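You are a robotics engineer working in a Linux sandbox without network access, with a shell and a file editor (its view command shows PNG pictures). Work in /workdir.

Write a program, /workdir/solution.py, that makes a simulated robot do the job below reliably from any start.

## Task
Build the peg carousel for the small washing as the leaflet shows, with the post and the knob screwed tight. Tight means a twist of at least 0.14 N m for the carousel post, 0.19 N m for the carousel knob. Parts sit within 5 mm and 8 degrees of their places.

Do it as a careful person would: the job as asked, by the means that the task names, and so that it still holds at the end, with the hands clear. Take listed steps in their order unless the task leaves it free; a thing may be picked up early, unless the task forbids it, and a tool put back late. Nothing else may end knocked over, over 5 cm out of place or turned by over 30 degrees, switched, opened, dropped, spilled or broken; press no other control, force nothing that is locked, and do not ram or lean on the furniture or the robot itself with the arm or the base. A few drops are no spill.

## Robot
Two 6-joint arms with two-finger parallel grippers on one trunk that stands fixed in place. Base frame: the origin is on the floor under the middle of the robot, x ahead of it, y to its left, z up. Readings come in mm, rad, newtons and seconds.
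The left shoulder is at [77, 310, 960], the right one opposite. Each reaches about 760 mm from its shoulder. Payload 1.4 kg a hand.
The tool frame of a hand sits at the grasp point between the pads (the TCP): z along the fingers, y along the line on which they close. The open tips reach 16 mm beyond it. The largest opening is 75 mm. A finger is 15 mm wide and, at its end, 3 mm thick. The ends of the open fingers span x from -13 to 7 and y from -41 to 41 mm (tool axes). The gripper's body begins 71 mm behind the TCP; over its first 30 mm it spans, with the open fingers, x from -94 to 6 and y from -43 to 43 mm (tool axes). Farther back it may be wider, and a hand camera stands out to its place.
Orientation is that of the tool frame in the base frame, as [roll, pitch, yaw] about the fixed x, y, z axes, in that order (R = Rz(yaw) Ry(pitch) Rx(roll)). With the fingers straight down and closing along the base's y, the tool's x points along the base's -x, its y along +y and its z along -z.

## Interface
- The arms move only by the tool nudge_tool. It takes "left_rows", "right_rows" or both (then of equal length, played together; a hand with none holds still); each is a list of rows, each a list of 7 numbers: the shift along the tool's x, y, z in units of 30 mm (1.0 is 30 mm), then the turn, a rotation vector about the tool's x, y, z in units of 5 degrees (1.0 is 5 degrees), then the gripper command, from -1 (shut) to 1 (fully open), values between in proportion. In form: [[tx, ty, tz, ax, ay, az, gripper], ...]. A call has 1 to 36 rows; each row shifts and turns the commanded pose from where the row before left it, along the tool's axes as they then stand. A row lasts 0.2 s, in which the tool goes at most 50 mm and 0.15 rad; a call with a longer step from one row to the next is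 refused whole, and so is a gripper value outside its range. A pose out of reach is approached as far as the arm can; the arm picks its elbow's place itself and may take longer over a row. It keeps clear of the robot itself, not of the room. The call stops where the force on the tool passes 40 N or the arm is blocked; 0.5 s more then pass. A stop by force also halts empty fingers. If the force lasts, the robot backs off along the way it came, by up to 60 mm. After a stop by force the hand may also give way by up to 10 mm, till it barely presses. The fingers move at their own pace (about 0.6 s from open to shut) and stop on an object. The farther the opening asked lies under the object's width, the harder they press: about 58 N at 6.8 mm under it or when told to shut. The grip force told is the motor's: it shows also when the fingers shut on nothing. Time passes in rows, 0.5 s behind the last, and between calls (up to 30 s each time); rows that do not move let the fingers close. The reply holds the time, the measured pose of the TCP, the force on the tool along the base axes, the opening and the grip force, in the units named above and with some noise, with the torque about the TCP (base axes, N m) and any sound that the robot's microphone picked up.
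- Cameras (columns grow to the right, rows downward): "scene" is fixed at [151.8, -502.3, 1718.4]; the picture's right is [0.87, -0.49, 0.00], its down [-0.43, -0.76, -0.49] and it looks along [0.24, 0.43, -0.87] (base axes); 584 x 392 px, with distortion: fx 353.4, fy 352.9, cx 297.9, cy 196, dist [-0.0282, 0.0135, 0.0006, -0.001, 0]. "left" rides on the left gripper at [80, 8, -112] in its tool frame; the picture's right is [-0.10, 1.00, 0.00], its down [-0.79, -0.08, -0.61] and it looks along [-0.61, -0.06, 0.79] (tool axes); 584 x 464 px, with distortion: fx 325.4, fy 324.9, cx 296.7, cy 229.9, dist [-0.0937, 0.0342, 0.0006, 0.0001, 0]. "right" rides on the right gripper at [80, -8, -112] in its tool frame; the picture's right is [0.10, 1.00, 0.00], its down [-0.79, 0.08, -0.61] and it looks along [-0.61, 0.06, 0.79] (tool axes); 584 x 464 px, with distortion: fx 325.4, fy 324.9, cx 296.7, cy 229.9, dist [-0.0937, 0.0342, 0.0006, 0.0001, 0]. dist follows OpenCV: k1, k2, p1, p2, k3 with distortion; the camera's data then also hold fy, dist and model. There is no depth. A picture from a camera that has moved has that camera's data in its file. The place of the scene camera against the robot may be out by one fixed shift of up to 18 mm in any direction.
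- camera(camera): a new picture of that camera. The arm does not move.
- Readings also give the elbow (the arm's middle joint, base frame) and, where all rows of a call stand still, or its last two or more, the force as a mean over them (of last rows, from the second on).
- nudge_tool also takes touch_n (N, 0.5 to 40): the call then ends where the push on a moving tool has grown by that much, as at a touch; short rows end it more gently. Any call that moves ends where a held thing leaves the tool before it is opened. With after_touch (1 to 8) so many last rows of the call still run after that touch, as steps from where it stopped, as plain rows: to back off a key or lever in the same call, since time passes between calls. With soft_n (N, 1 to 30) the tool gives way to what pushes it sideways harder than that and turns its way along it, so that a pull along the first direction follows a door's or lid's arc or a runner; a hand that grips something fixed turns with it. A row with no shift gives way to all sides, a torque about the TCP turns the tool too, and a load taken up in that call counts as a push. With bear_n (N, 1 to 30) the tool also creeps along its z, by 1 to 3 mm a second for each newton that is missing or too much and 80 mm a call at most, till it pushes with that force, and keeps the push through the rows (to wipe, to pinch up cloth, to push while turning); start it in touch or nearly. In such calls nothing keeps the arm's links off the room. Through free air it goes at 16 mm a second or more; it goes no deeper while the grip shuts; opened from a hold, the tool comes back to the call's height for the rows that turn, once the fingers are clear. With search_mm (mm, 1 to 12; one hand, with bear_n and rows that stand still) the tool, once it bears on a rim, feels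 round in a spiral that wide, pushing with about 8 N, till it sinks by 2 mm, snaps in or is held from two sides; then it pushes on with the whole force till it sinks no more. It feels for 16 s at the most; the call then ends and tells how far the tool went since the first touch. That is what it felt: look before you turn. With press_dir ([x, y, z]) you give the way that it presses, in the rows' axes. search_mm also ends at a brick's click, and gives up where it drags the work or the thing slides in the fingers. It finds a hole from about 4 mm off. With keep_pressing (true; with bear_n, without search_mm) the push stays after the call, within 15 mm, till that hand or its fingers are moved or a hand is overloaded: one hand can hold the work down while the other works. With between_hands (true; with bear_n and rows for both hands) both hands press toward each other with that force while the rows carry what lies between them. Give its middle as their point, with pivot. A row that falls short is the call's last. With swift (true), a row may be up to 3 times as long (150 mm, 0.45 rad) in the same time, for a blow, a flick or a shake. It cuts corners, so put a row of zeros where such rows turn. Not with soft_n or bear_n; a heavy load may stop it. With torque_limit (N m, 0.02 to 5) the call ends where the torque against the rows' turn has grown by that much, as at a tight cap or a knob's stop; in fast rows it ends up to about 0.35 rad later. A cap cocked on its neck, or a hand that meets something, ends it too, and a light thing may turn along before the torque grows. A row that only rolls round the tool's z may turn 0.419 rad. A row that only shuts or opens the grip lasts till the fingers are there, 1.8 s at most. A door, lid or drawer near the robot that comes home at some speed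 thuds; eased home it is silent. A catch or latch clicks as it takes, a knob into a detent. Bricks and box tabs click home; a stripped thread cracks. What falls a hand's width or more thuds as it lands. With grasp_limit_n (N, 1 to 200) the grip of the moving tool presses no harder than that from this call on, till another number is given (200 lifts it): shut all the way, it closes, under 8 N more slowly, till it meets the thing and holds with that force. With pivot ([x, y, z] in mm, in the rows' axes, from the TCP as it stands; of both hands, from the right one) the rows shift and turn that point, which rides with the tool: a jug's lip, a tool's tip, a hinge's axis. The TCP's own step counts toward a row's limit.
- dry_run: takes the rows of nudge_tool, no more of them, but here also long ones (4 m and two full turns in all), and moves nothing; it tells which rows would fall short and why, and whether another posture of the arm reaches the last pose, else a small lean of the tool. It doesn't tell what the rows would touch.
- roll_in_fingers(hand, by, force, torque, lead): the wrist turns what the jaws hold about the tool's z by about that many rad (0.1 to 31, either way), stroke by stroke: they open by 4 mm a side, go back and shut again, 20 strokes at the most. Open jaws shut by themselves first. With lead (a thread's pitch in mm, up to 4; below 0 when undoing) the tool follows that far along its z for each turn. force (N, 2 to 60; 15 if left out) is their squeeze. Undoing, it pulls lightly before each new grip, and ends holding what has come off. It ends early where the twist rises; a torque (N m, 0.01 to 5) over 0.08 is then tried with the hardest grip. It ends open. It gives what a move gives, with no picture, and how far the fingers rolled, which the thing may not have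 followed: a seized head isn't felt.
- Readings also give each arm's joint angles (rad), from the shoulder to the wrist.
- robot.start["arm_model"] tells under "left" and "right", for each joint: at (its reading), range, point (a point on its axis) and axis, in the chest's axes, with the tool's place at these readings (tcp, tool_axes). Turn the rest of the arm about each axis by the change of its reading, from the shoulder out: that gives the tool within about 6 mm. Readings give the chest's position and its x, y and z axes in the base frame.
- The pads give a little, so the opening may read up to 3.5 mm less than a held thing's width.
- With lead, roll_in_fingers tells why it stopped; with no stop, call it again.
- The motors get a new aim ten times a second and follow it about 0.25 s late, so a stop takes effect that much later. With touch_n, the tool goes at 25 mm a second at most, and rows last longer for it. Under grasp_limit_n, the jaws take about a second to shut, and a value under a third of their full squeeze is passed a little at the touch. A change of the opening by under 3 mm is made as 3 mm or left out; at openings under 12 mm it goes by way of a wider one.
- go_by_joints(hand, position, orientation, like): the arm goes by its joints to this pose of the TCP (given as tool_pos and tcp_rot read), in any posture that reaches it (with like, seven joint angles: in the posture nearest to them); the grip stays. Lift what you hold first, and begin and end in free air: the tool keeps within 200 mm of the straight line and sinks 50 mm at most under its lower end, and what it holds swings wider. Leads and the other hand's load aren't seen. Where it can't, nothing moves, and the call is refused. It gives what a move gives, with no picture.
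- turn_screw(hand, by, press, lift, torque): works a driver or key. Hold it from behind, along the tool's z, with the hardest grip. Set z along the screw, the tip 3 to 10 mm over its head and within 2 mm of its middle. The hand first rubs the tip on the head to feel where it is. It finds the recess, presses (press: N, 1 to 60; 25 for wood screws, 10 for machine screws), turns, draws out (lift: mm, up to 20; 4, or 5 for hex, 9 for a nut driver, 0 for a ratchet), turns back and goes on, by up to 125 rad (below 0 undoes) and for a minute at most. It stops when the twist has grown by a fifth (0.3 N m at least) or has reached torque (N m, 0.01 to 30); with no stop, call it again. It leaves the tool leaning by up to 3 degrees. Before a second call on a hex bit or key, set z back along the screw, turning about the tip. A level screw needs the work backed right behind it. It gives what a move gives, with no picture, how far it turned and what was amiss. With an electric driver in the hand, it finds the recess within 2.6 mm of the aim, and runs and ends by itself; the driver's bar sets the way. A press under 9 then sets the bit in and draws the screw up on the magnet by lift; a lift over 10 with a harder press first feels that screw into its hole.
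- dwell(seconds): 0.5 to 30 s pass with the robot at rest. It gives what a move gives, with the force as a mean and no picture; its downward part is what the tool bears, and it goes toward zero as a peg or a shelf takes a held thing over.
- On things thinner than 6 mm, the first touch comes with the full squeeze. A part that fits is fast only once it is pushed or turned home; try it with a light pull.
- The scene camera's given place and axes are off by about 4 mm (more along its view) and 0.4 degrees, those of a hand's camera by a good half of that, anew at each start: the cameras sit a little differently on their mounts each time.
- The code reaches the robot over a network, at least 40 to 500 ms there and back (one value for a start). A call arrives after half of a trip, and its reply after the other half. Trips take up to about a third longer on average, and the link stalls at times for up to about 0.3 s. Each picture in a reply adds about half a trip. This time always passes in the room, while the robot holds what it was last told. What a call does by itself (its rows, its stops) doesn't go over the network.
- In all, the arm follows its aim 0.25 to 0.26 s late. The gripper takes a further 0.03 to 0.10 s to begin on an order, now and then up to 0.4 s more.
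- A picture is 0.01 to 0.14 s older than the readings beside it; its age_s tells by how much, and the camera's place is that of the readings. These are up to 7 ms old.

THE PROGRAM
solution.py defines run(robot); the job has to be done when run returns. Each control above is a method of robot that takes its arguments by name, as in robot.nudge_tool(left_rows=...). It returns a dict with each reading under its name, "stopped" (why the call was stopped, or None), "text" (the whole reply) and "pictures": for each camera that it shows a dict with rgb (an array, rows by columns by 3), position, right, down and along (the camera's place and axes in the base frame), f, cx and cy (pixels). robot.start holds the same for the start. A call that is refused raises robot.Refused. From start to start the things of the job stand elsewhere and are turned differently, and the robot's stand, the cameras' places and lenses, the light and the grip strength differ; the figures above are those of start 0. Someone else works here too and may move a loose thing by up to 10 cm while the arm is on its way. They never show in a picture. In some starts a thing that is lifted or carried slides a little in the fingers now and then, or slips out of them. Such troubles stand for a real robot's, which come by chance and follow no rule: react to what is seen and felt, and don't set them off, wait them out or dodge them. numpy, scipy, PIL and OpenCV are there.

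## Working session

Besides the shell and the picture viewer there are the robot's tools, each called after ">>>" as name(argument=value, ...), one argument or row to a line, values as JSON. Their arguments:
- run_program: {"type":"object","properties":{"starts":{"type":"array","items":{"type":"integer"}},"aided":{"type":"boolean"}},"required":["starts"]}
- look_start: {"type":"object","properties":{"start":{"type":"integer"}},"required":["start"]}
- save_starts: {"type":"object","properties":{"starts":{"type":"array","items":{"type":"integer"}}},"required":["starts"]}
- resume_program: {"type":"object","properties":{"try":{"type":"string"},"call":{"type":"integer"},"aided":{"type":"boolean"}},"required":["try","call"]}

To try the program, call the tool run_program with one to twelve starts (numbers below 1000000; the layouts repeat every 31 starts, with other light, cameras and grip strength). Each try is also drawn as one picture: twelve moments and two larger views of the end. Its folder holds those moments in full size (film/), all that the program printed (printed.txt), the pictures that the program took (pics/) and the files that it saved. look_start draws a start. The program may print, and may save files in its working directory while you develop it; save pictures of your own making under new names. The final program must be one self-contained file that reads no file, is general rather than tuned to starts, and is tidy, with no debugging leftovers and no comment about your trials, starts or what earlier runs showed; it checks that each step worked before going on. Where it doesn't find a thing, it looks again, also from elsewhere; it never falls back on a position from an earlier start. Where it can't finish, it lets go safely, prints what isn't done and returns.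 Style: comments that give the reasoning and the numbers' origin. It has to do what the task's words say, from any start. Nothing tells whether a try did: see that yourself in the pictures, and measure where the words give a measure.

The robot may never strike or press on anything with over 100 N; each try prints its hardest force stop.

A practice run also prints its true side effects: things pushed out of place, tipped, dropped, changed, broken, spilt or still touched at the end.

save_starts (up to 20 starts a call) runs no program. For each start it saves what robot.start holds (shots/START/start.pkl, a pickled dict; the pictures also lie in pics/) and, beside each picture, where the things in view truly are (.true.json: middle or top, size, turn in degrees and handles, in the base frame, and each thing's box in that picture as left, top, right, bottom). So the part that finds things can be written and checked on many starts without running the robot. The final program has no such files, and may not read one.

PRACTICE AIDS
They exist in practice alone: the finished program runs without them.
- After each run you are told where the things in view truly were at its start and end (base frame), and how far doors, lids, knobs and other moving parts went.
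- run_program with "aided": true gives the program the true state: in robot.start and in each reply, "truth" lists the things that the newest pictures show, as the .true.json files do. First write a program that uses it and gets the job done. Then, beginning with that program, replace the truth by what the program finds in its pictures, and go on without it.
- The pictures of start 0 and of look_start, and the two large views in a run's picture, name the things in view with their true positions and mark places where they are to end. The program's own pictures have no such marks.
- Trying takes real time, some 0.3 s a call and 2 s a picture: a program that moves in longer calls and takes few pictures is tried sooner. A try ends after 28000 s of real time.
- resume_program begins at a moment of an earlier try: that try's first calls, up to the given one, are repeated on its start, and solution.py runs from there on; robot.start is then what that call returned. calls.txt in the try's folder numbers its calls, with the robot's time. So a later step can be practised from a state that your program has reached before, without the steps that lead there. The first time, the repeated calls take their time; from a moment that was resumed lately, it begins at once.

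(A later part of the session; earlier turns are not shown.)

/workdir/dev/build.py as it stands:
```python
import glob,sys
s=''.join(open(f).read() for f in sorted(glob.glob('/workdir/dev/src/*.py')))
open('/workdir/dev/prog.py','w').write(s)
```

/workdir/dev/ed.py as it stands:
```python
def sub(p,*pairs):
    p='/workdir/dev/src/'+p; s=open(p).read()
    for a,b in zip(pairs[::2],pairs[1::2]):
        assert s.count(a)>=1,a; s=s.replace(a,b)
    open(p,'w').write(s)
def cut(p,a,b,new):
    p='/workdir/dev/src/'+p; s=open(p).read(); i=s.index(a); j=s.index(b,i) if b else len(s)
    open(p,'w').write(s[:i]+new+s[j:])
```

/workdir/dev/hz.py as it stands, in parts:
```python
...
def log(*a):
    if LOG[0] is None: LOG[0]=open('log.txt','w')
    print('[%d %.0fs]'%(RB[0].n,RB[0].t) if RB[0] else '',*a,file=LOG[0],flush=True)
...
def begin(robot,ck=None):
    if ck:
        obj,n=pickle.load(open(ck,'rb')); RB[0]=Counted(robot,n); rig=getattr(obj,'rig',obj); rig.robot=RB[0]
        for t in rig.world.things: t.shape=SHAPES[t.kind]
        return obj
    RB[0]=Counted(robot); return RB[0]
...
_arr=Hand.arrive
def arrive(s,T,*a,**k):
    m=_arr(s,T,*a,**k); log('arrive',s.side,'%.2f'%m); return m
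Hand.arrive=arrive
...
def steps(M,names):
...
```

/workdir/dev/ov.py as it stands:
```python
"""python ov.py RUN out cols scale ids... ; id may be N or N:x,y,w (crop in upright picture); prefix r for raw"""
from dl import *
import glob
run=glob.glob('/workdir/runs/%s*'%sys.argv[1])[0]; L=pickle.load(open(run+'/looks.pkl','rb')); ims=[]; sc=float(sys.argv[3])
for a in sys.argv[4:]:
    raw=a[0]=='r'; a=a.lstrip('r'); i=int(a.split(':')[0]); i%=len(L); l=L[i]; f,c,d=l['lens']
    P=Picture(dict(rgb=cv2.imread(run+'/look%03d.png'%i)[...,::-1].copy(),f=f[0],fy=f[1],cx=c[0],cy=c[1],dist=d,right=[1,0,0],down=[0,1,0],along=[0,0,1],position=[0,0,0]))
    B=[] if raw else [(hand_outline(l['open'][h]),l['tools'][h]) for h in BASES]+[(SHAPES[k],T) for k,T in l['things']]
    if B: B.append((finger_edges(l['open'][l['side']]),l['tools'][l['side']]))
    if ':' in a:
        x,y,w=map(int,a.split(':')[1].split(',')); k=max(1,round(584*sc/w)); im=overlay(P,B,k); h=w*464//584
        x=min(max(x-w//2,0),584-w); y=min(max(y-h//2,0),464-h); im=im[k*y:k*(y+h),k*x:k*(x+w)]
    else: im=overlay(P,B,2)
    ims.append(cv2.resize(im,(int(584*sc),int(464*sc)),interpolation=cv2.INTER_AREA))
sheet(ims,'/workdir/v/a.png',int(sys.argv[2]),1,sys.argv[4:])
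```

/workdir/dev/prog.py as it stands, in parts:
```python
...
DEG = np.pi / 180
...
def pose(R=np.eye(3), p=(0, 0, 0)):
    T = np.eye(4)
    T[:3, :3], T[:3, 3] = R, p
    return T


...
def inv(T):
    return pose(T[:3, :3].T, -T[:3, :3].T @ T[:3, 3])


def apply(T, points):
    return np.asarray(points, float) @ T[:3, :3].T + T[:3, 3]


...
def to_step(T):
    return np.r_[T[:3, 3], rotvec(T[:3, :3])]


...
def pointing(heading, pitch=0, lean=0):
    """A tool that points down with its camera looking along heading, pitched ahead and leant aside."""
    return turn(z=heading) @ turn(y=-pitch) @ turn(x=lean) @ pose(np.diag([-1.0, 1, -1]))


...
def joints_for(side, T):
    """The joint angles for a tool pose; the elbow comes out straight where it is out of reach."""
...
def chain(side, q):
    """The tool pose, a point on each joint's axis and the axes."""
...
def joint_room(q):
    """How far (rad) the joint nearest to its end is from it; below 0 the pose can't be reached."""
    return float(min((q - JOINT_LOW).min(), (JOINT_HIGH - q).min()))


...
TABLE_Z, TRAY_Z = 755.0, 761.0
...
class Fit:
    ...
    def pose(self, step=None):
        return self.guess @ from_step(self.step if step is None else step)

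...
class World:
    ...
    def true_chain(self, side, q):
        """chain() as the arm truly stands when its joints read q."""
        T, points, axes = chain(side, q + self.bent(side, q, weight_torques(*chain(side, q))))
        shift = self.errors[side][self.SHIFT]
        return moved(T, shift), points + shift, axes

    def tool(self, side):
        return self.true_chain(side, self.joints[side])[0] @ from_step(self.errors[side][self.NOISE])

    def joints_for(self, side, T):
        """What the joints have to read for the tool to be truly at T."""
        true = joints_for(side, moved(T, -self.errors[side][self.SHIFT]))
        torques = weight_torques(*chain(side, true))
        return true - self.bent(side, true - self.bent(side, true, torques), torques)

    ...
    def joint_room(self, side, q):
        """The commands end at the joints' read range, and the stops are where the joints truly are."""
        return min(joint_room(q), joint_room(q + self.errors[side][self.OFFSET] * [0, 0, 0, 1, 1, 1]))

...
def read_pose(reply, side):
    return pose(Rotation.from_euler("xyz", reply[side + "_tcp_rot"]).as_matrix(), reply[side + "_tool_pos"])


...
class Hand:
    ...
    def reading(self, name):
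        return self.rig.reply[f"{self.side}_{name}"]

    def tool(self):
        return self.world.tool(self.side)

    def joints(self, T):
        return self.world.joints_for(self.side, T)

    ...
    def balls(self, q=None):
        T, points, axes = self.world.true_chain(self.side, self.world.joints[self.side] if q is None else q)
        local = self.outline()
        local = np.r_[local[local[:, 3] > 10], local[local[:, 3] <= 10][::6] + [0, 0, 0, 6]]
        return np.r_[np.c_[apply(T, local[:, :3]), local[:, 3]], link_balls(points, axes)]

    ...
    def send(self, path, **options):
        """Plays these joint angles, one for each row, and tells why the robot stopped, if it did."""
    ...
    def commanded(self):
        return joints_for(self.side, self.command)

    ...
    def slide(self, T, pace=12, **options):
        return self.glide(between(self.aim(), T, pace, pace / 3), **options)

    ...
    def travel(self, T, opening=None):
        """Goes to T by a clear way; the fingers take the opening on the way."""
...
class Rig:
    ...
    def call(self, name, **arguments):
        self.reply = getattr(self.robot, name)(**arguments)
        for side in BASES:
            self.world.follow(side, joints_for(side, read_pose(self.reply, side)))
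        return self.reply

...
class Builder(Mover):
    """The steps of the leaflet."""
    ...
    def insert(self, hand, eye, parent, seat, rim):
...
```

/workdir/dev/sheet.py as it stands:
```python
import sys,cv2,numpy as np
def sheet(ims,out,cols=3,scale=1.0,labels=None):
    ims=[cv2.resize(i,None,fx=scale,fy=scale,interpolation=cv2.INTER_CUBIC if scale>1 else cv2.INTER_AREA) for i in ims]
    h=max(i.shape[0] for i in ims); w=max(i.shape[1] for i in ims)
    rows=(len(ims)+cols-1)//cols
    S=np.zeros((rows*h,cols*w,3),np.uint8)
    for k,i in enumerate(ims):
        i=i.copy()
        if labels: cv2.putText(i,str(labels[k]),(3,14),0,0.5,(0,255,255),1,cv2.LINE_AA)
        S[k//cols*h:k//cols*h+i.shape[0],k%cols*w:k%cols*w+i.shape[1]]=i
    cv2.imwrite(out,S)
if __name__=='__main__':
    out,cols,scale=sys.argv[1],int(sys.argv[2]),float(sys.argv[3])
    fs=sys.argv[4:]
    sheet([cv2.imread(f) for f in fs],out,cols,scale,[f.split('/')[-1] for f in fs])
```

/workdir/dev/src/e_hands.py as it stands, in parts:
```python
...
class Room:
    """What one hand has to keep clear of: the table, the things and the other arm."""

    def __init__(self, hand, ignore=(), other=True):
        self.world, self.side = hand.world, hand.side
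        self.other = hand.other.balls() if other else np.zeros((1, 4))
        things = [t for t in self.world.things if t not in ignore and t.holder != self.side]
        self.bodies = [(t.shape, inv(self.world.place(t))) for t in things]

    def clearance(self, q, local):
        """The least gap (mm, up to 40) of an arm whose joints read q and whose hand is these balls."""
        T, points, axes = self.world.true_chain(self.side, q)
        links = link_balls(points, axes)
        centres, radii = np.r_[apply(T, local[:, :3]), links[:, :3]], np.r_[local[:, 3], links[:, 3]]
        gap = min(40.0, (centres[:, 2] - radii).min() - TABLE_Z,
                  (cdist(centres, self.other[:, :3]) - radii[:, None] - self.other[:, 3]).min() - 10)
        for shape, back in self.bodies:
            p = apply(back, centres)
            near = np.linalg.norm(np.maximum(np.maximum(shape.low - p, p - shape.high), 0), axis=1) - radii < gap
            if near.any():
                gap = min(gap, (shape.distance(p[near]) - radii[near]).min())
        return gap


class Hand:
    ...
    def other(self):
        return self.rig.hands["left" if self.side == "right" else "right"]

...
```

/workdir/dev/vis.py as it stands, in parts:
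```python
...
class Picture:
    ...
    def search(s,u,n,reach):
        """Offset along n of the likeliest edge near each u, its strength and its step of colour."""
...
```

>>> run_program(
  starts=[0],
  aided=true,
)

```text
start 0: the program ran to its end; ended at 92 s after 56 calls; force stops 0; side effects: carousel post is still touched; picture: runs/019_start0/film.png
truly, at the start (base frame, mm): carousel foot middle [521.0, 179.0, 771.0], turned -175.0 degrees; drip dish middle [576.0, -136.0, 772.0], turned -92.0 degrees; carousel hub middle [375.0, -236.0, 785.0], turned -92.0 degrees; carousel arm middle [357.0, 423.0, 778.0], turned -83.0 degrees; hanging peg middle [356.0, -72.0, 793.0], turned -92.0 degrees; carousel arm middle [401.0, 428.0, 778.0], turned -83.0 degrees; hanging peg middle [354.0, -134.0, 793.0], turned -92.0 degrees; carousel arm middle [445.0, 434.0, 778.0], turned -83.0 degrees; hanging peg middle [418.0, -75.0, 793.0], turned -92.0 degrees; carousel arm middle [488.0, 440.0, 778.0], turned -83.0 degrees; hanging peg middle [416.0, -137.0, 793.0], turned -92.0 degrees; carousel arm middle [532.0, 445.0, 778.0], turned -83.0 degrees; hanging peg middle [480.0, -77.0, 793.0], turned -92.0 degrees; carousel arm middle [576.0, 451.0, 778.0], turned -83.0 degrees; hanging peg middle [467.0, -166.0, 793.0], turned 86.0 degrees; clamp disc middle [489.0, -241.0, 768.0], turned -92.0 degrees
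truly, at the end (base frame, mm): carousel foot middle [403.0, 112.0, 771.0], turned -152.0 degrees; drip dish middle [402.0, 113.0, 786.0], turned -25.0 degrees; carousel hub middle [375.0, -236.0, 785.0], turned -92.0 degrees; carousel arm middle [357.0, 423.0, 778.0], turned -83.0 degrees; hanging peg middle [356.0, -72.0, 793.0], turned -92.0 degrees; carousel arm middle [401.0, 428.0, 778.0], turned -83.0 degrees; hanging peg middle [354.0, -134.0, 793.0], turned -92.0 degrees; carousel arm middle [445.0, 434.0, 778.0], turned -83.0 degrees; hanging peg middle [418.0, -75.0, 793.0], turned -92.0 degrees; carousel arm middle [488.0, 440.0, 778.0], turned -83.0 degrees; hanging peg middle [416.0, -137.0, 793.0], turned -92.0 degrees; carousel arm middle [532.0, 445.0, 778.0], turned -83.0 degrees; hanging peg middle [480.0, -77.0, 793.0], turned -92.0 degrees; carousel arm middle [576.0, 451.0, 778.0], turned -83.0 degrees; hanging peg middle [467.0, -166.0, 793.0], turned 86.0 degrees; clamp disc middle [490.0, -241.0, 768.0], turned -92.0 degrees
foot [403. 112. 771.] tilt 0 yaw -152.0 d[-1.1  0.3  0. ]
post e: M.mount(n.rstrip('0123456789'))
          ~~~~~~~^^^^^^^^^^^^^^^^^^^^^^^^
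  File "/workdir/dev/prog.py", line 1376, in mount
    heading = self.watch(eye, parent.T[:3, 3] + 55 * UP, 200, skip=[] if heading is None else [heading])
  File "/workdir/dev/prog.py", line 1278, in watch
    hand.travel(T, 75)
    ~~~~~~~~~~~^^^^^^^
  File "/workdir/dev/prog.py", line 1103, in travel
    if self.run(corners):
       ~~~~~~~~^^^^^^^^^
  File "/workdir/dev/prog.py", line 1006, in run
    return self.send(path, **options)
           ~~~~~~~~~^^^^^^^^^^^^^^^^^
  File "/workdir/dev/prog.py", line 993, in send
    raise Trouble("the arm fell short of a pose")
prog.Trouble: the arm fell short of a pose
```

```bash
cd /workdir/runs; cat 019_start0/log.txt | cut -c1-200 | grep -v "look\|arrive"
```

```text
[21 32s] foot [403. 112. 771.] tilt 0 yaw -152.0 d[-1.1  0.3  0. ]
[21 32s] ===== dish
[21 32s] dish right grasp cost 0 seat 10
[30 49s] in hand [ 3.34  0.18 -1.14 -1.31  0.6  -2.41]
[40 65s] aligned [-0.08  0.23  7.62]
[42 66s] lowered to -1.5 [-0.77  0.32  0.3 ] [0.9, -1.0, 3.4]
[45 69s] after [-0.64  0.25  0.23  0.09  0.14 -0.  ]
[45 69s] foot [403. 112. 771.] tilt 0 yaw -152.0 d[-0.4  0.2  0. ]; dish [402. 113. 786.] tilt 0 yaw -25.0 d[ 0.2 -0.3  0.2]
[45 69s] CHECKPOINT dish 45
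[45 69s] ===== post
[45 69s] post right grasp cost 30 seat 9
[53 81s] in hand [ 0.73 -1.95  0.41 -0.67 -0.24 -0.26]
[56 92s] TEXT ["left hand out of reach, approached as far as the arm can: row 24 (row 24: the arm would meet the robot's body; short by 3.0 mm and 0.017 rad)"] 
[56 92s] post e: M.mount(n.rstrip('0123456789'))
          ~~~~~~~^^^^^^^^^^^^^^^^^^^^^^^^
  File "/workdir/dev/prog.py", line 1376, in mount
    heading = self.watch(eye, parent.T[:3, 3] + 55 * UP, 200, skip=[] if heading is None else [heading])
  File "/workdir/dev/prog.py", line 1278, in watch
    hand.travel(T, 75)
    ~~~~~~~~~~~^^^^^^^
  File "/workdir/dev/prog.py", line 1103, in travel
    if self.run(corners):
       ~~~~~~~~^^^^^^^^^
  File "/workdir/dev/prog.py", line 1006, in run
    return self.send(path, **options)
           ~~~~~~~~~^^^^^^^^^^^^^^^^^
  File "/workdir/dev/prog.py", line 993, in send
    raise Trouble("the arm fell short of a pose")
prog.Trouble: the arm fell short of a pose

[56 92s] CHECKPOINT fail 56
```

```bash
cd /workdir/dev; python3 - <<'E'
from dl import *
M,n=pickle.load(open('/workdir/runs/019_start0/ck_fail.pkl','rb')); L=M.hands['left']; W=M.world
T,p,a=W.true_chain('left',W.joints['left']); print(T.round(2)); print(p.round(0)); print((W.joints['left']/DEG).round(0)); print(L.balls()[-9:].round(0)); print(apply(T,[84,0,-117]))
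E
cat > /workdir/solution.py <<'E'
import sys; sys.path.insert(0,'/workdir/dev')
from hz import *
import re
def run(robot):
    M=Builder(begin(robot)); W=M.world; L,R=M.hands['left'],M.hands['right']
    def rows(path,last):
        out=[]
        for T in path:
            s=to_step(inv(last)@T); out.append([float(v) for v in (*s[:3]/30,*s[3:]/DEG/5,1)]); last=T
        return out
    for z in (800,900,1000):
      for y in (0,100,200,300):
        for hd,p in ((0,0),(-60,0),(-40,30)):
            R_=pointing(hd,p)[:3,:3]
            path=[pose(R_,[330,300,z])]+[pose(R_,[330,y,z])]+[pose(R_,[x,y,z]) for x in range(320,40,-10)]
            t=robot.dry_run(left_rows=rows(path,L.command))['text']
            m=re.search(r'\(row (\d+): ([^;]*); short by ([\d.]+)',t)
            if m:
                T=path[int(m[1])-1]; q=joints_for('left',T); _,pts,ax=chain('left',q)
                log(z,y,hd,p,'x',T[0,3],m[2],m[3],'cam',apply(T,[84,0,-117]).round(0),'wrist',pts[4].round(0),'room %.2f'%joint_room(q))
            else: log(z,y,hd,p,t[:60])
E
```

```text
[[ -0.58   0.48   0.66 303.7 ]
 [  0.32   0.88  -0.35 163.73]
 [ -0.75   0.01  -0.66 833.68]
 [  0.     0.     0.     1.  ]]
[[  83.  309.  956.]
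 [  99.  298.  956.]
 [  35.  345. 1208.]
 [ 175.  241. 1026.]
 [ 219.  208.  977.]
 [ 219.  208.  977.]]
[-36. -18. 167. -24.   7.   0.]
[[ 234.  129.  879.   11.]
 [  35.  345. 1208.   45.]
 [  63.  324. 1172.   45.]
 [  91.  303. 1135.   45.]
 [ 119.  283. 1099.   45.]
 [ 147.  262. 1063.   45.]
 [ 175.  241. 1026.   45.]
 [ 244.  190. 1010.   36.]
 [ 258.  180. 1031.   36.]]
[177.68 231.89 848.48]
```

>>> run_program(
  starts=[0],
  aided=true,
)

```text
start 0: the program ran to its end; ended at 4 s after 36 calls; force stops 0; side effects: none; picture: runs/020_start0/film.png
truly, at the start (base frame, mm): carousel foot middle [521.0, 179.0, 771.0], turned -175.0 degrees; drip dish middle [576.0, -136.0, 772.0], turned -92.0 degrees; carousel hub middle [375.0, -236.0, 785.0], turned -92.0 degrees; carousel arm middle [357.0, 423.0, 778.0], turned -83.0 degrees; hanging peg middle [356.0, -72.0, 793.0], turned -92.0 degrees; carousel arm middle [401.0, 428.0, 778.0], turned -83.0 degrees; hanging peg middle [354.0, -134.0, 793.0], turned -92.0 degrees; carousel arm middle [445.0, 434.0, 778.0], turned -83.0 degrees; hanging peg middle [418.0, -75.0, 793.0], turned -92.0 degrees; carousel arm middle [488.0, 440.0, 778.0], turned -83.0 degrees; hanging peg middle [416.0, -137.0, 793.0], turned -92.0 degrees; carousel arm middle [532.0, 445.0, 778.0], turned -83.0 degrees; hanging peg middle [480.0, -77.0, 793.0], turned -92.0 degrees; carousel arm middle [576.0, 451.0, 778.0], turned -83.0 degrees; hanging peg middle [467.0, -166.0, 793.0], turned 86.0 degrees; clamp disc middle [489.0, -241.0, 768.0], turned -92.0 degrees
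truly, at the end (base frame, mm): carousel foot middle [521.0, 179.0, 771.0], turned -175.0 degrees; drip dish middle [576.0, -136.0, 772.0], turned -92.0 degrees; carousel hub middle [375.0, -236.0, 785.0], turned -92.0 degrees; carousel arm middle [357.0, 423.0, 778.0], turned -83.0 degrees; hanging peg middle [356.0, -72.0, 793.0], turned -92.0 degrees; carousel arm middle [401.0, 428.0, 778.0], turned -83.0 degrees; hanging peg middle [354.0, -134.0, 793.0], turned -92.0 degrees; carousel arm middle [445.0, 434.0, 778.0], turned -83.0 degrees; hanging peg middle [418.0, -75.0, 793.0], turned -92.0 degrees; carousel arm middle [488.0, 440.0, 778.0], turned -83.0 degrees; hanging peg middle [416.0, -137.0, 793.0], turned -92.0 degrees; carousel arm middle [532.0, 445.0, 778.0], turned -83.0 degrees; hanging peg middle [480.0, -77.0, 793.0], turned -92.0 degrees; carousel arm middle [576.0, 451.0, 778.0], turned -83.0 degrees; hanging peg middle [467.0, -166.0, 793.0], turned 86.0 degrees; clamp disc middle [489.0, -241.0, 768.0], turned -92.0 degrees
```

```bash
cd /workdir/runs; cat 020_start0/log.txt | cut -c8-200 | grep -v "look\|arrive"
```

```text
800 0 0 0 x 160.0 the arm would meet the robot's body 13.0 cam [ 76.   0. 917.] wrist [204.   0. 966.] room 0.86
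800 0 -60 0 x 210.0 the arm would meet the robot's body 12.0 cam [168.  73. 917.] wrist [232. -38. 966.] room 0.77
800 0 -40 30 x 270.0 the arm would meet the robot's body 10.0 cam [169.  84. 859.] wrist [235.  29. 966.] room 0.78
800 100 0 0 x 160.0 the arm would meet the robot's body 12.0 cam [ 76. 100. 917.] wrist [204. 100. 966.] room 0.62
800 100 -60 0 x 210.0 the arm would meet the robot's body 13.0 cam [168. 173. 917.] wrist [232.  62. 966.] room 0.82
800 100 -40 30 x 270.0 the arm would meet the robot's body 9.0 cam [169. 184. 859.] wrist [235. 129. 966.] room 0.45
800 200 0 0 x 160.0 the arm would meet the robot's body 11.0 cam [ 76. 200. 917.] wrist [204. 200. 966.] room 0.34
800 200 -60 0 x 210.0 the arm would meet the robot's body 13.0 cam [168. 273. 917.] wrist [232. 162. 966.] room 0.51
800 200 -40 30 x 270.0 the arm would meet the robot's body 9.0 cam [169. 284. 859.] wrist [235. 229. 966.] room 0.24
800 300 0 0 x 210.0 the arm would meet the robot's body 9.0 cam [126. 300. 917.] wrist [254. 300. 966.] room 0.41
800 300 -60 0 x 210.0 the arm would meet the robot's body 12.0 cam [168. 373. 917.] wrist [232. 262. 966.] room 0.34
800 300 -40 30 x 270.0 the arm would meet the robot's body 9.0 cam [169. 384. 859.] wrist [235. 329. 966.] room 0.24
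900 0 0 0 x 80.0 the arm would meet the robot's body 7.0 cam [  -4.    0. 1017.] wrist [ 124.   -0. 1066.] room 0.51
900 0 -60 0 every row is in reach
900 0 -40 30 every row is in reach
900 100 0 0 every row is in reach
900 100 -60 0 every row is in reach
900 100 -40 30 every row is in reach
900 200 0 0 x 110.0 the arm would meet the robot's body 13.0 cam [  26.  200. 1017.] wrist [ 154.  200. 1066.] room 0.39
900 200 -60 0 x 150.0 the arm would meet the robot's body 10.0 cam [ 108.  273. 1017.] wrist [ 172.  162. 1066.] room 0.47
900 200 -40 30 x 230.0 the arm would meet the robot's body 11.0 cam [129. 284. 959.] wrist [ 195.  229. 1066.] room 0.43
900 300 0 0 x 210.0 the arm would meet the robot's body 4.0 cam [ 126.  300. 1017.] wrist [ 254.  300. 1066.] room 0.49
900 300 -60 0 x 170.0 the arm would meet the robot's body 12.0 cam [ 128.  373. 1017.] wrist [ 192.  262. 1066.] room 0.39
900 300 -40 30 x 180.0 the arm would meet the robot's body 6.0 cam [ 79. 384. 959.] wrist [ 145.  329. 1066.] room 0.37
1000 0 0 0 x 330.0 joint 4 at its end (1 is at the shoulder) 42.0 cam [ 246.    0. 1117.] wrist [ 374.   -0. 1166.] room -0.15
1000 0 -60 0 x 330.0 joint 4 at its end (1 is at the shoulder) 63.0 cam [ 288.   73. 1117.] wrist [ 352.  -38. 1166.] room -0.24
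1000 0 -40 30 every row is in reach
1000 100 0 0 every row is in reach
1000 100 -60 0 every row is in reach
1000 100 -40 30 every row is in reach
1000 200 0 0 x 100.0 joint 4 at its end (1 is at the shoulder) 8.0 cam [  16.  200. 1117.] wrist [ 144.  200. 1166.] room -0.03
1000 200 -60 0 every row is in reach
1000 200 -40 30 x 60.0 joint 4 at its end (1 is at the shoulder) 4.0 cam [ -41.  284. 1059.] wrist [  25.  229. 1166.] room -0.04
1000 300 0 0 x 140.0 joint 4 at its end (1 is at the shoulder) 11.0 cam [  56.  300. 1117.] wrist [ 184.  300. 1166.] room -0.04
1000 300 -60 0 x 160.0 joint 4 at its end (1 is at the shoulder) 11.0 cam [ 118.  373. 1117.] wrist [ 182.  262. 1166.] room -0.03
1000 300 -40 30 x 140.0 joint 4 at its end (1 is at the shoulder) 12.0 cam [  39.  384. 1059.] wrist [ 105.  329. 1166.] room -0.10
```

```bash
cd /workdir/dev; python3 - <<'E'
from ed import *
sub('e_hands.py','''    """What one hand has to keep clear of: the table, the things and the other arm."""
''','''    """What one hand has to keep clear of: the table, the things, the trunk and the other arm."""
    # The trunk as dry_run shows it: a beam up to this x and z, and the shoulders and chest as balls on it.
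    BEAM = np.array([150, 895])
    TRUNK = np.array([(60, y, z, 45) for y in (-300, 300) for z in (920, 960, 1000)] + [(0, 0, 930, 70), (0, 0, 1000, 70)])
''','''hand.other.balls() if other else np.zeros((1, 4))''','''np.r_[self.TRUNK, hand.other.balls()] if other else self.TRUNK''',
'''        gap = min(40.0, (centres[:, 2] - radii).min() - TABLE_Z,
''','''        gap = min(40.0, (centres[:, 2] - radii).min() - TABLE_Z,
                  (np.linalg.norm(np.maximum(centres[:, ::2] - self.BEAM, 0), axis=1) - radii).min(),
''')
E
python3 build.py
cat > /workdir/solution.py <<'E'
import sys; sys.path.insert(0,'/workdir/dev')
from hz import *
def run(robot):
    M=begin(robot,'/workdir/runs/019_start0/ck_dish.pkl'); W=M.world; L,R=M.hands['left'],M.hands['right']
    steps(M,'post screwpost hub')
E
```

```text
(no output)
```

>>> resume_program(
  try="019_start0",
  call=45,
  aided=true,
)

```text
start 0: the program ran to its end; ended at 357 s after 113 calls; force stops 0; side effects: none; picture: runs/021_start0/film.png
truly, at the start (base frame, mm): carousel foot middle [521.0, 179.0, 771.0], turned -175.0 degrees; drip dish middle [576.0, -136.0, 772.0], turned -92.0 degrees; carousel hub middle [375.0, -236.0, 785.0], turned -92.0 degrees; carousel arm middle [357.0, 423.0, 778.0], turned -83.0 degrees; hanging peg middle [356.0, -72.0, 793.0], turned -92.0 degrees; carousel arm middle [401.0, 428.0, 778.0], turned -83.0 degrees; hanging peg middle [354.0, -134.0, 793.0], turned -92.0 degrees; carousel arm middle [445.0, 434.0, 778.0], turned -83.0 degrees; hanging peg middle [418.0, -75.0, 793.0], turned -92.0 degrees; carousel arm middle [488.0, 440.0, 778.0], turned -83.0 degrees; hanging peg middle [416.0, -137.0, 793.0], turned -92.0 degrees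; carousel arm middle [532.0, 445.0, 778.0], turned -83.0 degrees; hanging peg middle [480.0, -77.0, 793.0], turned -92.0 degrees; carousel arm middle [576.0, 451.0, 778.0], turned -83.0 degrees; hanging peg middle [467.0, -166.0, 793.0], turned 86.0 degrees; clamp disc middle [489.0, -241.0, 768.0], turned -92.0 degrees
truly, at the end (base frame, mm): carousel foot middle [403.0, 108.0, 771.0], turned 160.0 degrees; drip dish middle [403.0, 108.0, 786.0], turned -73.0 degrees; carousel hub middle [404.0, -206.0, 785.0], turned -92.0 degrees; carousel arm middle [357.0, 423.0, 778.0], turned -83.0 degrees; carousel arm middle [401.0, 428.0, 778.0], turned -83.0 degrees; hanging peg middle [354.0, -134.0, 793.0], turned -92.0 degrees; carousel arm middle [445.0, 434.0, 778.0], turned -83.0 degrees; carousel arm middle [488.0, 440.0, 778.0], turned -83.0 degrees; hanging peg middle [416.0, -137.0, 793.0], turned -92.0 degrees; carousel arm middle [532.0, 445.0, 778.0], turned -83.0 degrees; hanging peg middle [480.0, -77.0, 793.0], turned -92.0 degrees; carousel arm middle [576.0, 451.0, 778.0], turned -83.0 degrees; hanging peg middle [467.0, -166.0, 793.0], turned 86.0 degrees; clamp disc middle [489.0, -241.0, 768.0], turned -92.0 degrees; carousel post middle [403.0, 108.0, 885.0], turned -124.0 degrees; carousel knob middle [624.0, 462.0, 771.0], turned -83.0 degrees
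hub Traceback (most recent call last):
  File "/workdir/dev/hz.py", line 73, in steps
    else: M.mount(n.rstrip('0123456789'))
          ~~~~~~~^^^^^^^^^^^^^^^^^^^^^^^^
  File "/workdir/dev/prog.py", line 1369, in mount
    self.grip(hand, thing, grasp)
    ~~~~~~~~~^^^^^^^^^^^^^^^^^^^^
  File "/workdir/dev/prog.py", line 1240, in grip
    raise Trouble(f"the fingers missed the {thing.kind}")
prog.Trouble: the fingers missed the hub
```

```bash
cd /workdir/runs; cat 021_start0/log.txt | cut -c1-200 | grep -v "look\|arrive"
```

```text
[45 69s] ===== post
[45 69s] post right grasp cost 30 seat 9
[53 81s] in hand [ 0.89 -3.62 -0.11 -0.96 -0.26 -0.28]
[79 126s] aligned [-0.09 -0.74  3.67]
[81 127s] lowered to -1.5 [-0.55 -0.36  0.51] [4.4, 2.1, 2.9]
[84 130s] after [ 0.01 -0.37  0.38  0.37  0.25 -0.  ]
[84 130s] foot [402. 112. 771.] tilt 0 yaw -152.0 d[0.8 0.2 0. ]
[84 130s] CHECKPOINT post 84
[84 130s] ===== screwpost
[84 130s] strokes left 0 61.23 -118.77
[92 162s] stroke 180.0 [0.01, 0.03, 0.04] 12.6
[94 162s] height 784.9
[98 182s] stroke 360.0 [-0.15, -0.06, 0.05] 12.6
[100 183s] height 784.4
[104 201s] stroke 540.0 [-0.19, 0.22, 0.02] 12.6
[106 202s] height 782.4
[110 221s] stroke 720.0 [-0.26, 0.22, 0.03] 12.6
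[112 222s] height 781.88
[116 241s] stroke 900.0 [-0.15, 0.05, 0.05] 12.8
[118 242s] height 781.57
[122 261s] stroke 1080.0 [-0.12, 0.11, 0.04] 12.8
[124 262s] height 780.8
[128 281s] stroke 1260.0 [-0.19, 0.17, 0.02] 12.8
[130 282s] height 780.23
[134 301s] stroke 1440.0 [-0.18, 0.19, 0.04] 12.6
[136 302s] height 779.68
[140 322s] stroke 1620.0 [0.08, 0.13, 0.32] 12.6
[142 323s] height 779.19
[146 340s] TEXT ['stopped in row 4 (left hand): the torque grew by the amount asked; the commanded pose is now the measured one'] | stopped
[147 342s] proof -2.34 [-0.06, -0.12, 0.05] [-3.8, 2.9, -7.5]
[148 343s] proof -3.53 [-0.03, 0.25, 0.29] [3.1, -2.2, 0.1]
[149 345s] proof -4.44 [-0.09, 0.1, 0.4] [3.2, -2.5, 0.2]
[149 345s] tight after 1768.53
[151 347s] foot [403. 108. 771.] tilt 0 yaw 160.0 d[-0.2  4.3  0. ]
[151 347s] CHECKPOINT screwpost 151
[151 347s] ===== hub
[151 347s] hub left grasp cost 40 seat 23
[158 357s] hub Traceback (most recent call last):
  File "/workdir/dev/hz.py", line 73, in steps
    else: M.mount(n.rstrip('0123456789'))
          ~~~~~~~^^^^^^^^^^^^^^^^^^^^^^^^
  File "/workdir/dev/prog.py", line 1369, in mount
    self.grip(hand, thing, grasp)
    ~~~~~~~~~^^^^^^^^^^^^^^^^^^^^
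  File "/workdir/dev/prog.py", line 1240, in grip
    raise Trouble(f"the fingers missed the {thing.kind}")
prog.Trouble: the fingers missed the hub

[158 357s] CHECKPOINT fail 158
```

```bash
cd /workdir/runs; grep -A12 "===== hub" 021_start0/log.txt | cut -c1-200 | head -9;  grep -B30 "aligned" 021_start0/log.txt | cut -c1-170 | tail -24; cd ../dev; python3 ov.py 021 2 0.8 -2 -1
```

```text
[151 347s] ===== hub
[151 347s] hub left grasp cost 40 seat 23
[153 351s] look 23 left fing 0.65/0.0 hub 0.13/5.2 disc 0.60/4.8 peg t 0.48/0.2 peg 0.67/0.8 peg 0.75/1.5 peg 0.74/0.1
[155 355s] arrive left 10.05
[156 355s] look 24 left hub 0.15(c0.2)/1.1 disc 0.54/1.5 peg t 0.63/1.6 peg 0.84/0.9 peg 0.81/0.6 peg 0.79/0.1
[158 357s] hub Traceback (most recent call last):
  File "/workdir/dev/hz.py", line 73, in steps
    else: M.mount(n.rstrip('0123456789'))
          ~~~~~~~^^^^^^^^^^^^^^^^^^^^^^^^
[45 69s] ===== post
[45 69s] post right grasp cost 30 seat 9
[47 74s] look 0 right post 0.80/6.0 peg t 0.72/0.3
[48 76s] arrive right 0.85
[49 76s] look 1 right post 0.81/2.9 peg t 0.75/0.2
[53 81s] look 2 right post* 0.83/3.1
[53 81s] in hand [ 0.89 -3.62 -0.11 -0.96 -0.26 -0.28]
[55 86s] look 3 right post* 0.89/0.6 arm 0.83/2.5 arm 0.88/0.2 arm 0.88/0.2 arm 0.87/0.1 arm 0.87/0.1 arm t 0.63/0.3 dish 0.82/0.3
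[57 94s] look 4 left fing 0.85/0.1 dish 0.58/6.9 foot 0.82/0.5 peg t 0.59/0.9 hub 0.56/0.3 post* 0.59(c0.4)/4.4 peg 0.67/0.0 peg 0.78/0.2 peg 0.81/0.1
[59 99s] look 5 left fing 0.79/0.1 dish 0.66/4.5 hub 0.59/1.2 foot 0.74/0.2 peg t 0.60/0.1 post* 0.85/0.2 disc 0.60/0.1 peg 0.68/0.0 arm 0.61/0.2
[62 105s] arrive right 2.46
[63 105s] look 6 left fing 0.79/0.0 dish 0.62/0.3 hub 0.61/0.3 foot 0.72/0.2 peg t 0.61/0.0 post* 0.82/0.2 disc 0.62/0.1 arm 0.58/0.1 peg 0.69/0.0
[66 110s] arrive right 1.02
[67 110s] look 7 left fing 0.77/0.0 dish 0.62/0.3 hub 0.58/0.3 foot 0.72/0.1 peg t 0.61/0.0 post* 0.80/1.1 disc 0.62/0.1 arm 0.62/0.1 peg 0.69/0.0
[70 115s] arrive right 2.15
[71 115s] look 8 left fing 0.77/0.0 dish 0.60/0.3 hub 0.59/0.3 foot 0.73/0.1 peg t 0.61/0.0 post* 0.81/0.4 disc 0.62/0.0 arm 0.59/0.1 peg 0.70/0.0
[74 121s] arrive right 1.84
[75 121s] look 9 left fing 0.78/0.0 dish 0.61/0.3 hub 0.59/0.2 foot 0.74/0.1 peg t 0.62/0.0 post* 0.81/0.7 disc 0.61/0.0 arm 0.60/0.1 peg 0.70/0.0
[78 126s] arrive right 0.83
[79 126s] look 10 left fing 0.77/0.0 dish 0.60/0.6 hub 0.60/0.2 foot 0.72/0.1 peg t 0.62/0.0 post* 0.83/0.3 disc 0.63/0.0 arm 0.61/0.1 peg 0.70/0.0
[79 126s] aligned [-0.09 -0.74  3.67]
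```

View /workdir/v/a.png

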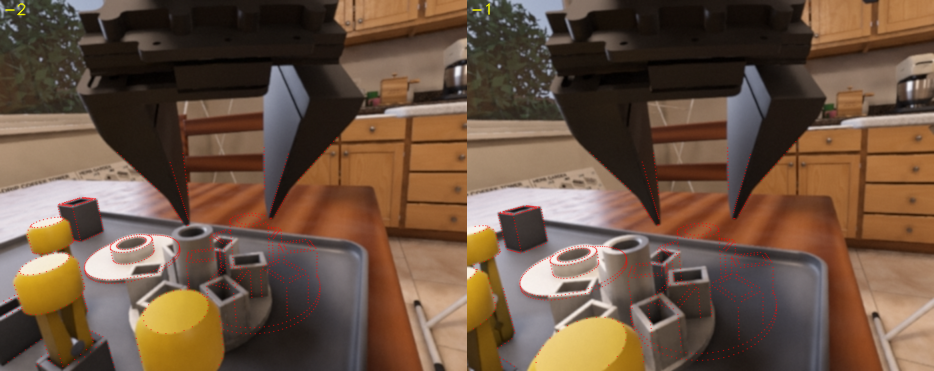

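```bash
cd /workdir/dev; python3 - <<'E'
from dl import *
for ck in ('fail','post'):
    M,n=pickle.load(open('/workdir/runs/021_start0/ck_%s.pkl'%ck,'rb')); W=M.world
    for s,h in M.hands.items(): print(ck,s,(W.joints[s]/DEG).round(1),'cmd-read',((h.commanded()-W.joints[s])/DEG).round(2),'bias',(h.bias/DEG).round(2),h.way.round(1),'off',(W.errors[s][:6]/DEG).round(1),h.reading('contact_force'))
E
python3 - <<'E'
s=open('/workdir/dev/hz.py').read()
s=s.replace('''    m=_arr(s,T,*a,**k); log('arrive',s.side,'%.2f'%m); return m''','''    q=s.joints(T); es=[]; send=s.send
    def snd(*a,**k):
        r=send(*a,**k); es.append(' '.join('%5.2f'%v for v in (q-s.world.joints[s.side])/DEG)); return r
    s.send=snd
    try: m=_arr(s,T,*a,**k)
    finally: del s.send
    log('arrive',s.side,'%.2f'%m,(q/DEG).round(0),s.way,' | '.join(es)); return m''')
open('/workdir/dev/hz.py','w').write(s)
E
cat > /workdir/solution.py <<'E'
import sys; sys.path.insert(0,'/workdir/dev')
from hz import *
def run(robot):
    M=begin(robot,'/workdir/runs/019_start0/ck_dish.pkl'); W=M.world; L,R=M.hands['left'],M.hands['right']
    steps(M,'post')
E
```

```text
fail left [-61.2  61.3  56.2  15.6   0.6  -4.9] cmd-read [-0.56 -1.45  3.37 -1.08 -0.74 -0.42] bias [-0.64 -1.    1.   -1.   -0.85 -0.81] [ 0.9  1.  -1.   1.   1.   1. ] off [-0.6 -0.2 -0.2  6.  -0.7  4.9] [-2.1, 5.5, 0.2]
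fail right [-27.4  -9.2 107.8  70.2   3.7   4.8] cmd-read [ 0.35  0.47 -0.79  0.3   0.18  0.09] bias [0. 0. 0. 0. 0. 0.] [0. 0. 0. 0. 0. 0.] off [ 0.6 -0.4 -0.2  1.3 -2.7  1.5] [0.0, -0.3, 0.2]
post left [-50.9 -21.4 137.3  33.3  18.2  28.8] cmd-read [ 0.21 -0.04  0.23  0.03  0.31  0.16] bias [0. 0. 0. 0. 0. 0.] [0. 0. 0. 0. 0. 0.] off [-0.8  0.1 -0.4  5.8 -0.7  4.8] [0.1, 0.4, 0.3]
post right [49.8 38.1 52.9 56.2  3.1 -0.8] cmd-read [ 0.02  0.25 -1.01  1.15  0.59  0.58] bias [-0.14  0.47 -1.    0.12  0.17  0.37] [ 0.9 -1.   1.   1.   1.   1. ] off [ 0.6 -0.4 -0.2  1.3 -2.7  1.4] [2.5, 3.5, 1.1]
```

>>> resume_program(
  try="019_start0",
  call=45,
  aided=true,
)

```text
start 0: the program ran to its end; ended at 130 s after 39 calls; force stops 0; side effects: none; picture: runs/022_start0/film.png
truly, at the start (base frame, mm): carousel foot middle [521.0, 179.0, 771.0], turned -175.0 degrees; drip dish middle [576.0, -136.0, 772.0], turned -92.0 degrees; carousel hub middle [375.0, -236.0, 785.0], turned -92.0 degrees; carousel arm middle [357.0, 423.0, 778.0], turned -83.0 degrees; hanging peg middle [356.0, -72.0, 793.0], turned -92.0 degrees; carousel arm middle [401.0, 428.0, 778.0], turned -83.0 degrees; hanging peg middle [354.0, -134.0, 793.0], turned -92.0 degrees; carousel arm middle [445.0, 434.0, 778.0], turned -83.0 degrees; hanging peg middle [418.0, -75.0, 793.0], turned -92.0 degrees; carousel arm middle [488.0, 440.0, 778.0], turned -83.0 degrees; hanging peg middle [416.0, -137.0, 793.0], turned -92.0 degrees; carousel arm middle [532.0, 445.0, 778.0], turned -83.0 degrees; hanging peg middle [480.0, -77.0, 793.0], turned -92.0 degrees; carousel arm middle [576.0, 451.0, 778.0], turned -83.0 degrees; hanging peg middle [467.0, -166.0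, 793.0], turned 86.0 degrees; clamp disc middle [489.0, -241.0, 768.0], turned -92.0 degrees
truly, at the end (base frame, mm): carousel foot middle [403.0, 112.0, 771.0], turned -152.0 degrees; drip dish middle [402.0, 113.0, 786.0], turned -25.0 degrees; carousel hub middle [375.0, -236.0, 785.0], turned -92.0 degrees; carousel arm middle [357.0, 423.0, 778.0], turned -83.0 degrees; hanging peg middle [356.0, -72.0, 793.0], turned -92.0 degrees; carousel arm middle [401.0, 428.0, 778.0], turned -83.0 degrees; hanging peg middle [354.0, -134.0, 793.0], turned -92.0 degrees; carousel arm middle [445.0, 434.0, 778.0], turned -83.0 degrees; hanging peg middle [418.0, -75.0, 793.0], turned -92.0 degrees; carousel arm middle [488.0, 440.0, 778.0], turned -83.0 degrees; hanging peg middle [416.0, -137.0, 793.0], turned -92.0 degrees; carousel arm middle [532.0, 445.0, 778.0], turned -83.0 degrees; hanging peg middle [480.0, -77.0, 793.0], turned -92.0 degrees; carousel arm middle [576.0, 451.0, 778.0], turned -83.0 degrees; hanging peg middle [467.0, -166.0, 793.0], turned 86.0 degrees; clamp disc middle [489.0, -241.0, 768.0], turned -92.0 degrees
```

```bash
cd /workdir/runs; cat 022_start0/log.txt | cut -c1-230 | grep -v "look"
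```

```text
[45 69s] ===== post
[45 69s] post right grasp cost 30 seat 9
[48 76s] arrive right 0.99 [ 4. 37. 62. 49. -1. -7.] [ 1.  1. -1. -1.  1.  1.]  0.16  0.05  0.20 -0.20 -0.14  0.26
[53 81s] in hand [ 0.17 -3.09  0.88 -0.95 -0.02 -0.43]
[62 105s] arrive right 5.95 [50. 43. 51. 55.  3. -1.] [ 1. -1.  1. -1.  1.  1.]  0.10  0.22 -1.13 -0.79  0.63 -0.44 | -0.15 -0.03  0.11  0.64 -0.50  0.43 | -0.14 -0.09  0.44  0.37 -0.21  0.42
[66 110s] arrive right 1.60 [50. 42. 51. 54.  3. -1.] [ 1. -1.  1. -1.  1.  1.]  0.02 -0.06 -0.03  0.16 -0.08  0.32 | -0.07  0.26 -0.46  0.44 -0.06  0.16 |  0.01 -0.59  1.21 -0.67 -0.20  0.15
[70 116s] arrive right 1.69 [50. 42. 52. 54.  3. -1.] [ 1. -1.  1. -1.  1.  1.] -0.02 -0.22  0.45 -0.36  0.00  0.24 | -0.02  0.39 -0.24  0.38  0.06 -0.06 |  0.12  0.15 -0.42  0.10 -0.26 -0.27
[74 121s] arrive right 1.46 [50. 42. 52. 54.  3. -1.] [ 1. -1.  1. -1.  1.  1.] -0.07  0.38 -0.71  0.38  0.11 -0.16 | -0.02 -0.07 -0.09  0.21  0.43 -0.11 | -0.02  0.35 -0.69  0.30 -0.05  0.05
[78 126s] arrive right 1.45 [50. 42. 52. 54.  3. -1.] [ 1. -1.  1. -1.  1.  1.] -0.02 -0.35  0.53 -0.34 -0.06  0.05 | -0.07  0.04 -0.06 -0.13  0.14  0.19 |  0.02  0.06 -0.19 -0.02 -0.14  0.02
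[79 126s] aligned [-1.82 -1.3   3.94]
[81 127s] lowered to -1.5 [-1.28 -0.73  0.31] [3.6, 2.5, 4.0]
[84 130s] after [ 0.02 -0.27  0.35  0.32  0.18 -0.  ]
[84 130s] foot [403. 112. 771.] tilt 0 yaw -152.0 d[-0.3  0.2  0. ]
[84 130s] CHECKPOINT post 84
```

```bash
cat > /workdir/solution.py <<'E'
import sys; sys.path.insert(0,'/workdir/dev')
from hz import *
def run(robot):
    M=begin(robot,'/workdir/runs/022_start0/ck_post.pkl'); W=M.world; L,R=M.hands['left'],M.hands['right']; h=R
    h.slide(h.tool()@at(z=-25)); h.travel(chain('right',np.array([20,42,52,54,3,-1])*DEG)[0])
    q=np.array([20,42,52,54,3,-1])*DEG; way=np.array([1,-1,1,-1,1,1.])
    f=lambda v:' '.join('%5.2f'%x for x in v)
    def trial(rows,n=6):
        for i in range(n):
            aim=q+way*h.LAG
            h.send([aim-way*h.RUN_UP*k for k in rows]); j=np.array(h.reading('joint angles'))
            log(f((q-W.joints['right'])/DEG),'|',j,f(read_pose(M.rig.reply,'right')[:3,3]-chain('right',q)[0][:3,3]))
    trial((1,1,.5,.15,0),8)
    T=chain('right',q)[0]; e=Rotation.from_matrix(T[:3,:3]).as_euler('xyz')
    for i in range(3):
        r=M.rig.call('go_by_joints',hand='right',position=[float(v) for v in T[:3,3]],orientation=[float(v) for v in e],like=h.reading('joint angles')); h.command=T
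        log('gbj',f((q-W.joints['right'])/DEG),'|',np.array(h.reading('joint angles')))
        trial((1,1,.5,.15,0),3)
    log('slow'); trial((1,1,.8,.6,.4,.2,.1,0,0,0),6)
np.set_printoptions(precision=3)
E
```

```text
(no output)
```

>>> resume_program(
  try="022_start0",
  call=84,
)

```text
start 0: the program ran to its end; ended at 181 s after 28 calls; force stops 0; side effects: none; picture: runs/023_start0/film.png
truly, at the start (base frame, mm): carousel foot middle [521.0, 179.0, 771.0], turned -175.0 degrees; drip dish middle [576.0, -136.0, 772.0], turned -92.0 degrees; carousel hub middle [375.0, -236.0, 785.0], turned -92.0 degrees; carousel arm middle [357.0, 423.0, 778.0], turned -83.0 degrees; hanging peg middle [356.0, -72.0, 793.0], turned -92.0 degrees; carousel arm middle [401.0, 428.0, 778.0], turned -83.0 degrees; hanging peg middle [354.0, -134.0, 793.0], turned -92.0 degrees; carousel arm middle [445.0, 434.0, 778.0], turned -83.0 degrees; hanging peg middle [418.0, -75.0, 793.0], turned -92.0 degrees; carousel arm middle [488.0, 440.0, 778.0], turned -83.0 degrees; hanging peg middle [416.0, -137.0, 793.0], turned -92.0 degrees; carousel arm middle [532.0, 445.0, 778.0], turned -83.0 degrees; hanging peg middle [480.0, -77.0, 793.0], turned -92.0 degrees; carousel arm middle [576.0, 451.0, 778.0], turned -83.0 degrees; hanging peg middle [467.0, -166.0, 793.0], turned 86.0 degrees; clamp disc middle [489.0, -241.0, 768.0], turned -92.0 degrees
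truly, at the end (base frame, mm): carousel foot middle [402.0, 112.0, 771.0], turned -152.0 degrees; drip dish middle [402.0, 112.0, 786.0], turned -25.0 degrees; carousel hub middle [375.0, -236.0, 785.0], turned -92.0 degrees; carousel arm middle [357.0, 423.0, 778.0], turned -83.0 degrees; carousel arm middle [401.0, 428.0, 778.0], turned -83.0 degrees; hanging peg middle [354.0, -134.0, 793.0], turned -92.0 degrees; carousel arm middle [445.0, 434.0, 778.0], turned -83.0 degrees; hanging peg middle [418.0, -75.0, 793.0], turned -92.0 degrees; carousel arm middle [488.0, 440.0, 778.0], turned -83.0 degrees; hanging peg middle [416.0, -137.0, 793.0], turned -92.0 degrees; carousel arm middle [532.0, 445.0, 778.0], turned -83.0 degrees; hanging peg middle [480.0, -77.0, 793.0], turned -92.0 degrees; carousel arm middle [576.0, 451.0, 778.0], turned -83.0 degrees; hanging peg middle [467.0, -166.0, 793.0], turned 86.0 degrees; clamp disc middle [489.0, -241.0, 768.0], turned -92.0 degrees; carousel post middle [402.0, 112.0, 890.0], turned -41.0 degrees
```

```bash
cd /workdir/runs; cat 023_start0/log.txt | cut -c1-230 | grep -v "look"
```

```text
[87 137s] -0.06  0.38 -1.16  0.48  0.27  0.39 | [0.349 0.728 0.    0.927 0.935 1.522 0.024] -1.82 -0.62 -2.66
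[88 138s] -0.05  0.30 -1.22  0.22  0.40  0.44 | [0.349 0.73  0.    0.929 0.939 1.524 0.024] -2.82 -1.42 -4.16
[89 140s] -0.04  0.42 -1.40  0.44  0.17  0.23 | [0.351 0.728 0.    0.929 0.937 1.522 0.023] -2.72 -0.92 -3.76
[90 142s]  0.05  0.67 -1.96  0.88  0.16  0.40 | [0.349 0.723 0.    0.941 0.929 1.522 0.024] -2.62 -1.62 -4.16
[91 143s]  0.06  0.37 -1.46  0.56  0.17  0.24 | [0.347 0.726 0.    0.934 0.934 1.522 0.021] -2.12 -1.72 -4.46
[92 145s]  0.07  0.59 -1.69  0.74 -0.00  0.14 | [0.347 0.721 0.    0.942 0.927 1.518 0.021] -2.32 -1.42 -3.56
[93 147s]  0.02  0.42 -1.35  0.51  0.05  0.22 | [0.349 0.723 0.    0.935 0.93  1.518 0.021] -2.22 -1.02 -3.36
[94 148s] -0.01  0.77 -2.06  1.05  0.22  0.30 | [0.349 0.719 0.    0.946 0.923 1.522 0.023] -2.42 -1.22 -3.66
[95 149s] gbj  0.05 -0.23  0.84  0.35  0.21  0.23 | [0.347 0.737 0.    0.894 0.935 1.522 0.021]
[96 151s] -0.05  0.46 -1.17  0.52  0.00  0.14 | [0.351 0.728 0.    0.923 0.937 1.518 0.019] -1.92 -0.12 -1.96
[97 152s] -0.06  0.32 -0.89  0.15  0.12  0.15 | [0.351 0.728 0.    0.922 0.941 1.52  0.021] -2.32 -0.52 -2.16
[98 154s]  0.03  0.24 -0.80  0.25 -0.15  0.07 | [0.349 0.731 0.    0.916 0.941 1.515 0.019] -1.62 -0.32 -2.16
[99 155s] gbj -0.03  0.07 -0.32  0.22 -0.03  0.07 | [0.349 0.731 0.    0.913 0.939 1.518 0.017]
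[100 156s] -0.03 -0.11 -0.12 -0.32  0.13 -0.02 | [0.349 0.735 0.    0.909 0.948 1.52  0.016] -1.52 -0.62 -2.16
[101 158s]  0.06 -0.16 -0.29 -0.08 -0.12  0.15 | [0.349 0.735 0.    0.915 0.942 1.518 0.021] -1.12 -0.52 -3.26
[102 160s] -0.03  0.17 -0.60  0.07  0.10  0.12 | [0.349 0.731 0.    0.918 0.941 1.52  0.021] -1.62 -0.52 -1.96
[103 161s] gbj  0.12 -0.08 -0.21 -0.08  0.11  0.14 | [0.347 0.731 0.    0.918 0.939 1.52  0.021]
[104 162s]  0.07  0.38 -0.99  0.30 -0.06  0.04 | [0.349 0.726 0.    0.925 0.937 1.518 0.019] -1.82 -1.12 -1.96
[105 164s] -0.02  0.41 -1.21  0.38  0.04  0.22 | [0.349 0.728 0.    0.925 0.939 1.52  0.021] -2.42 -0.62 -2.86
[106 165s]  0.02  0.10 -0.54  0.13  0.14  0.18 | [0.349 0.733 0.    0.915 0.942 1.52  0.021] -1.02 -0.82 -2.06
[106 165s] slow
[107 168s] -0.02  0.20 -0.72  0.21  0.10  0.12 | [0.349 0.731 0.    0.916 0.941 1.52  0.019] -1.42 -0.52 -2.16
[108 171s] -0.10  0.01 -0.18 -0.26  0.25  0.19 | [0.351 0.731 0.    0.913 0.946 1.522 0.021] -1.62 -0.22 -1.36
[109 173s] -0.04 -0.22  0.40 -0.31 -0.12  0.13 | [0.349 0.735 0.    0.904 0.946 1.517 0.019] -0.22  0.78 -0.06
[110 176s] -0.16 -0.10 -0.12 -0.20  0.05  0.23 | [0.351 0.737 0.    0.908 0.948 1.52  0.023] -1.62  0.98 -1.86
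[111 178s] -0.11 -0.03 -0.36 -0.19  0.03  0.39 | [0.351 0.737 0.    0.908 0.949 1.52  0.024] -2.22  0.48 -2.66
[112 181s] -0.20 -0.08 -0.11 -0.15  0.14  0.36 | [0.353 0.733 0.    0.911 0.944 1.52  0.024] -1.52  1.28 -1.66
```

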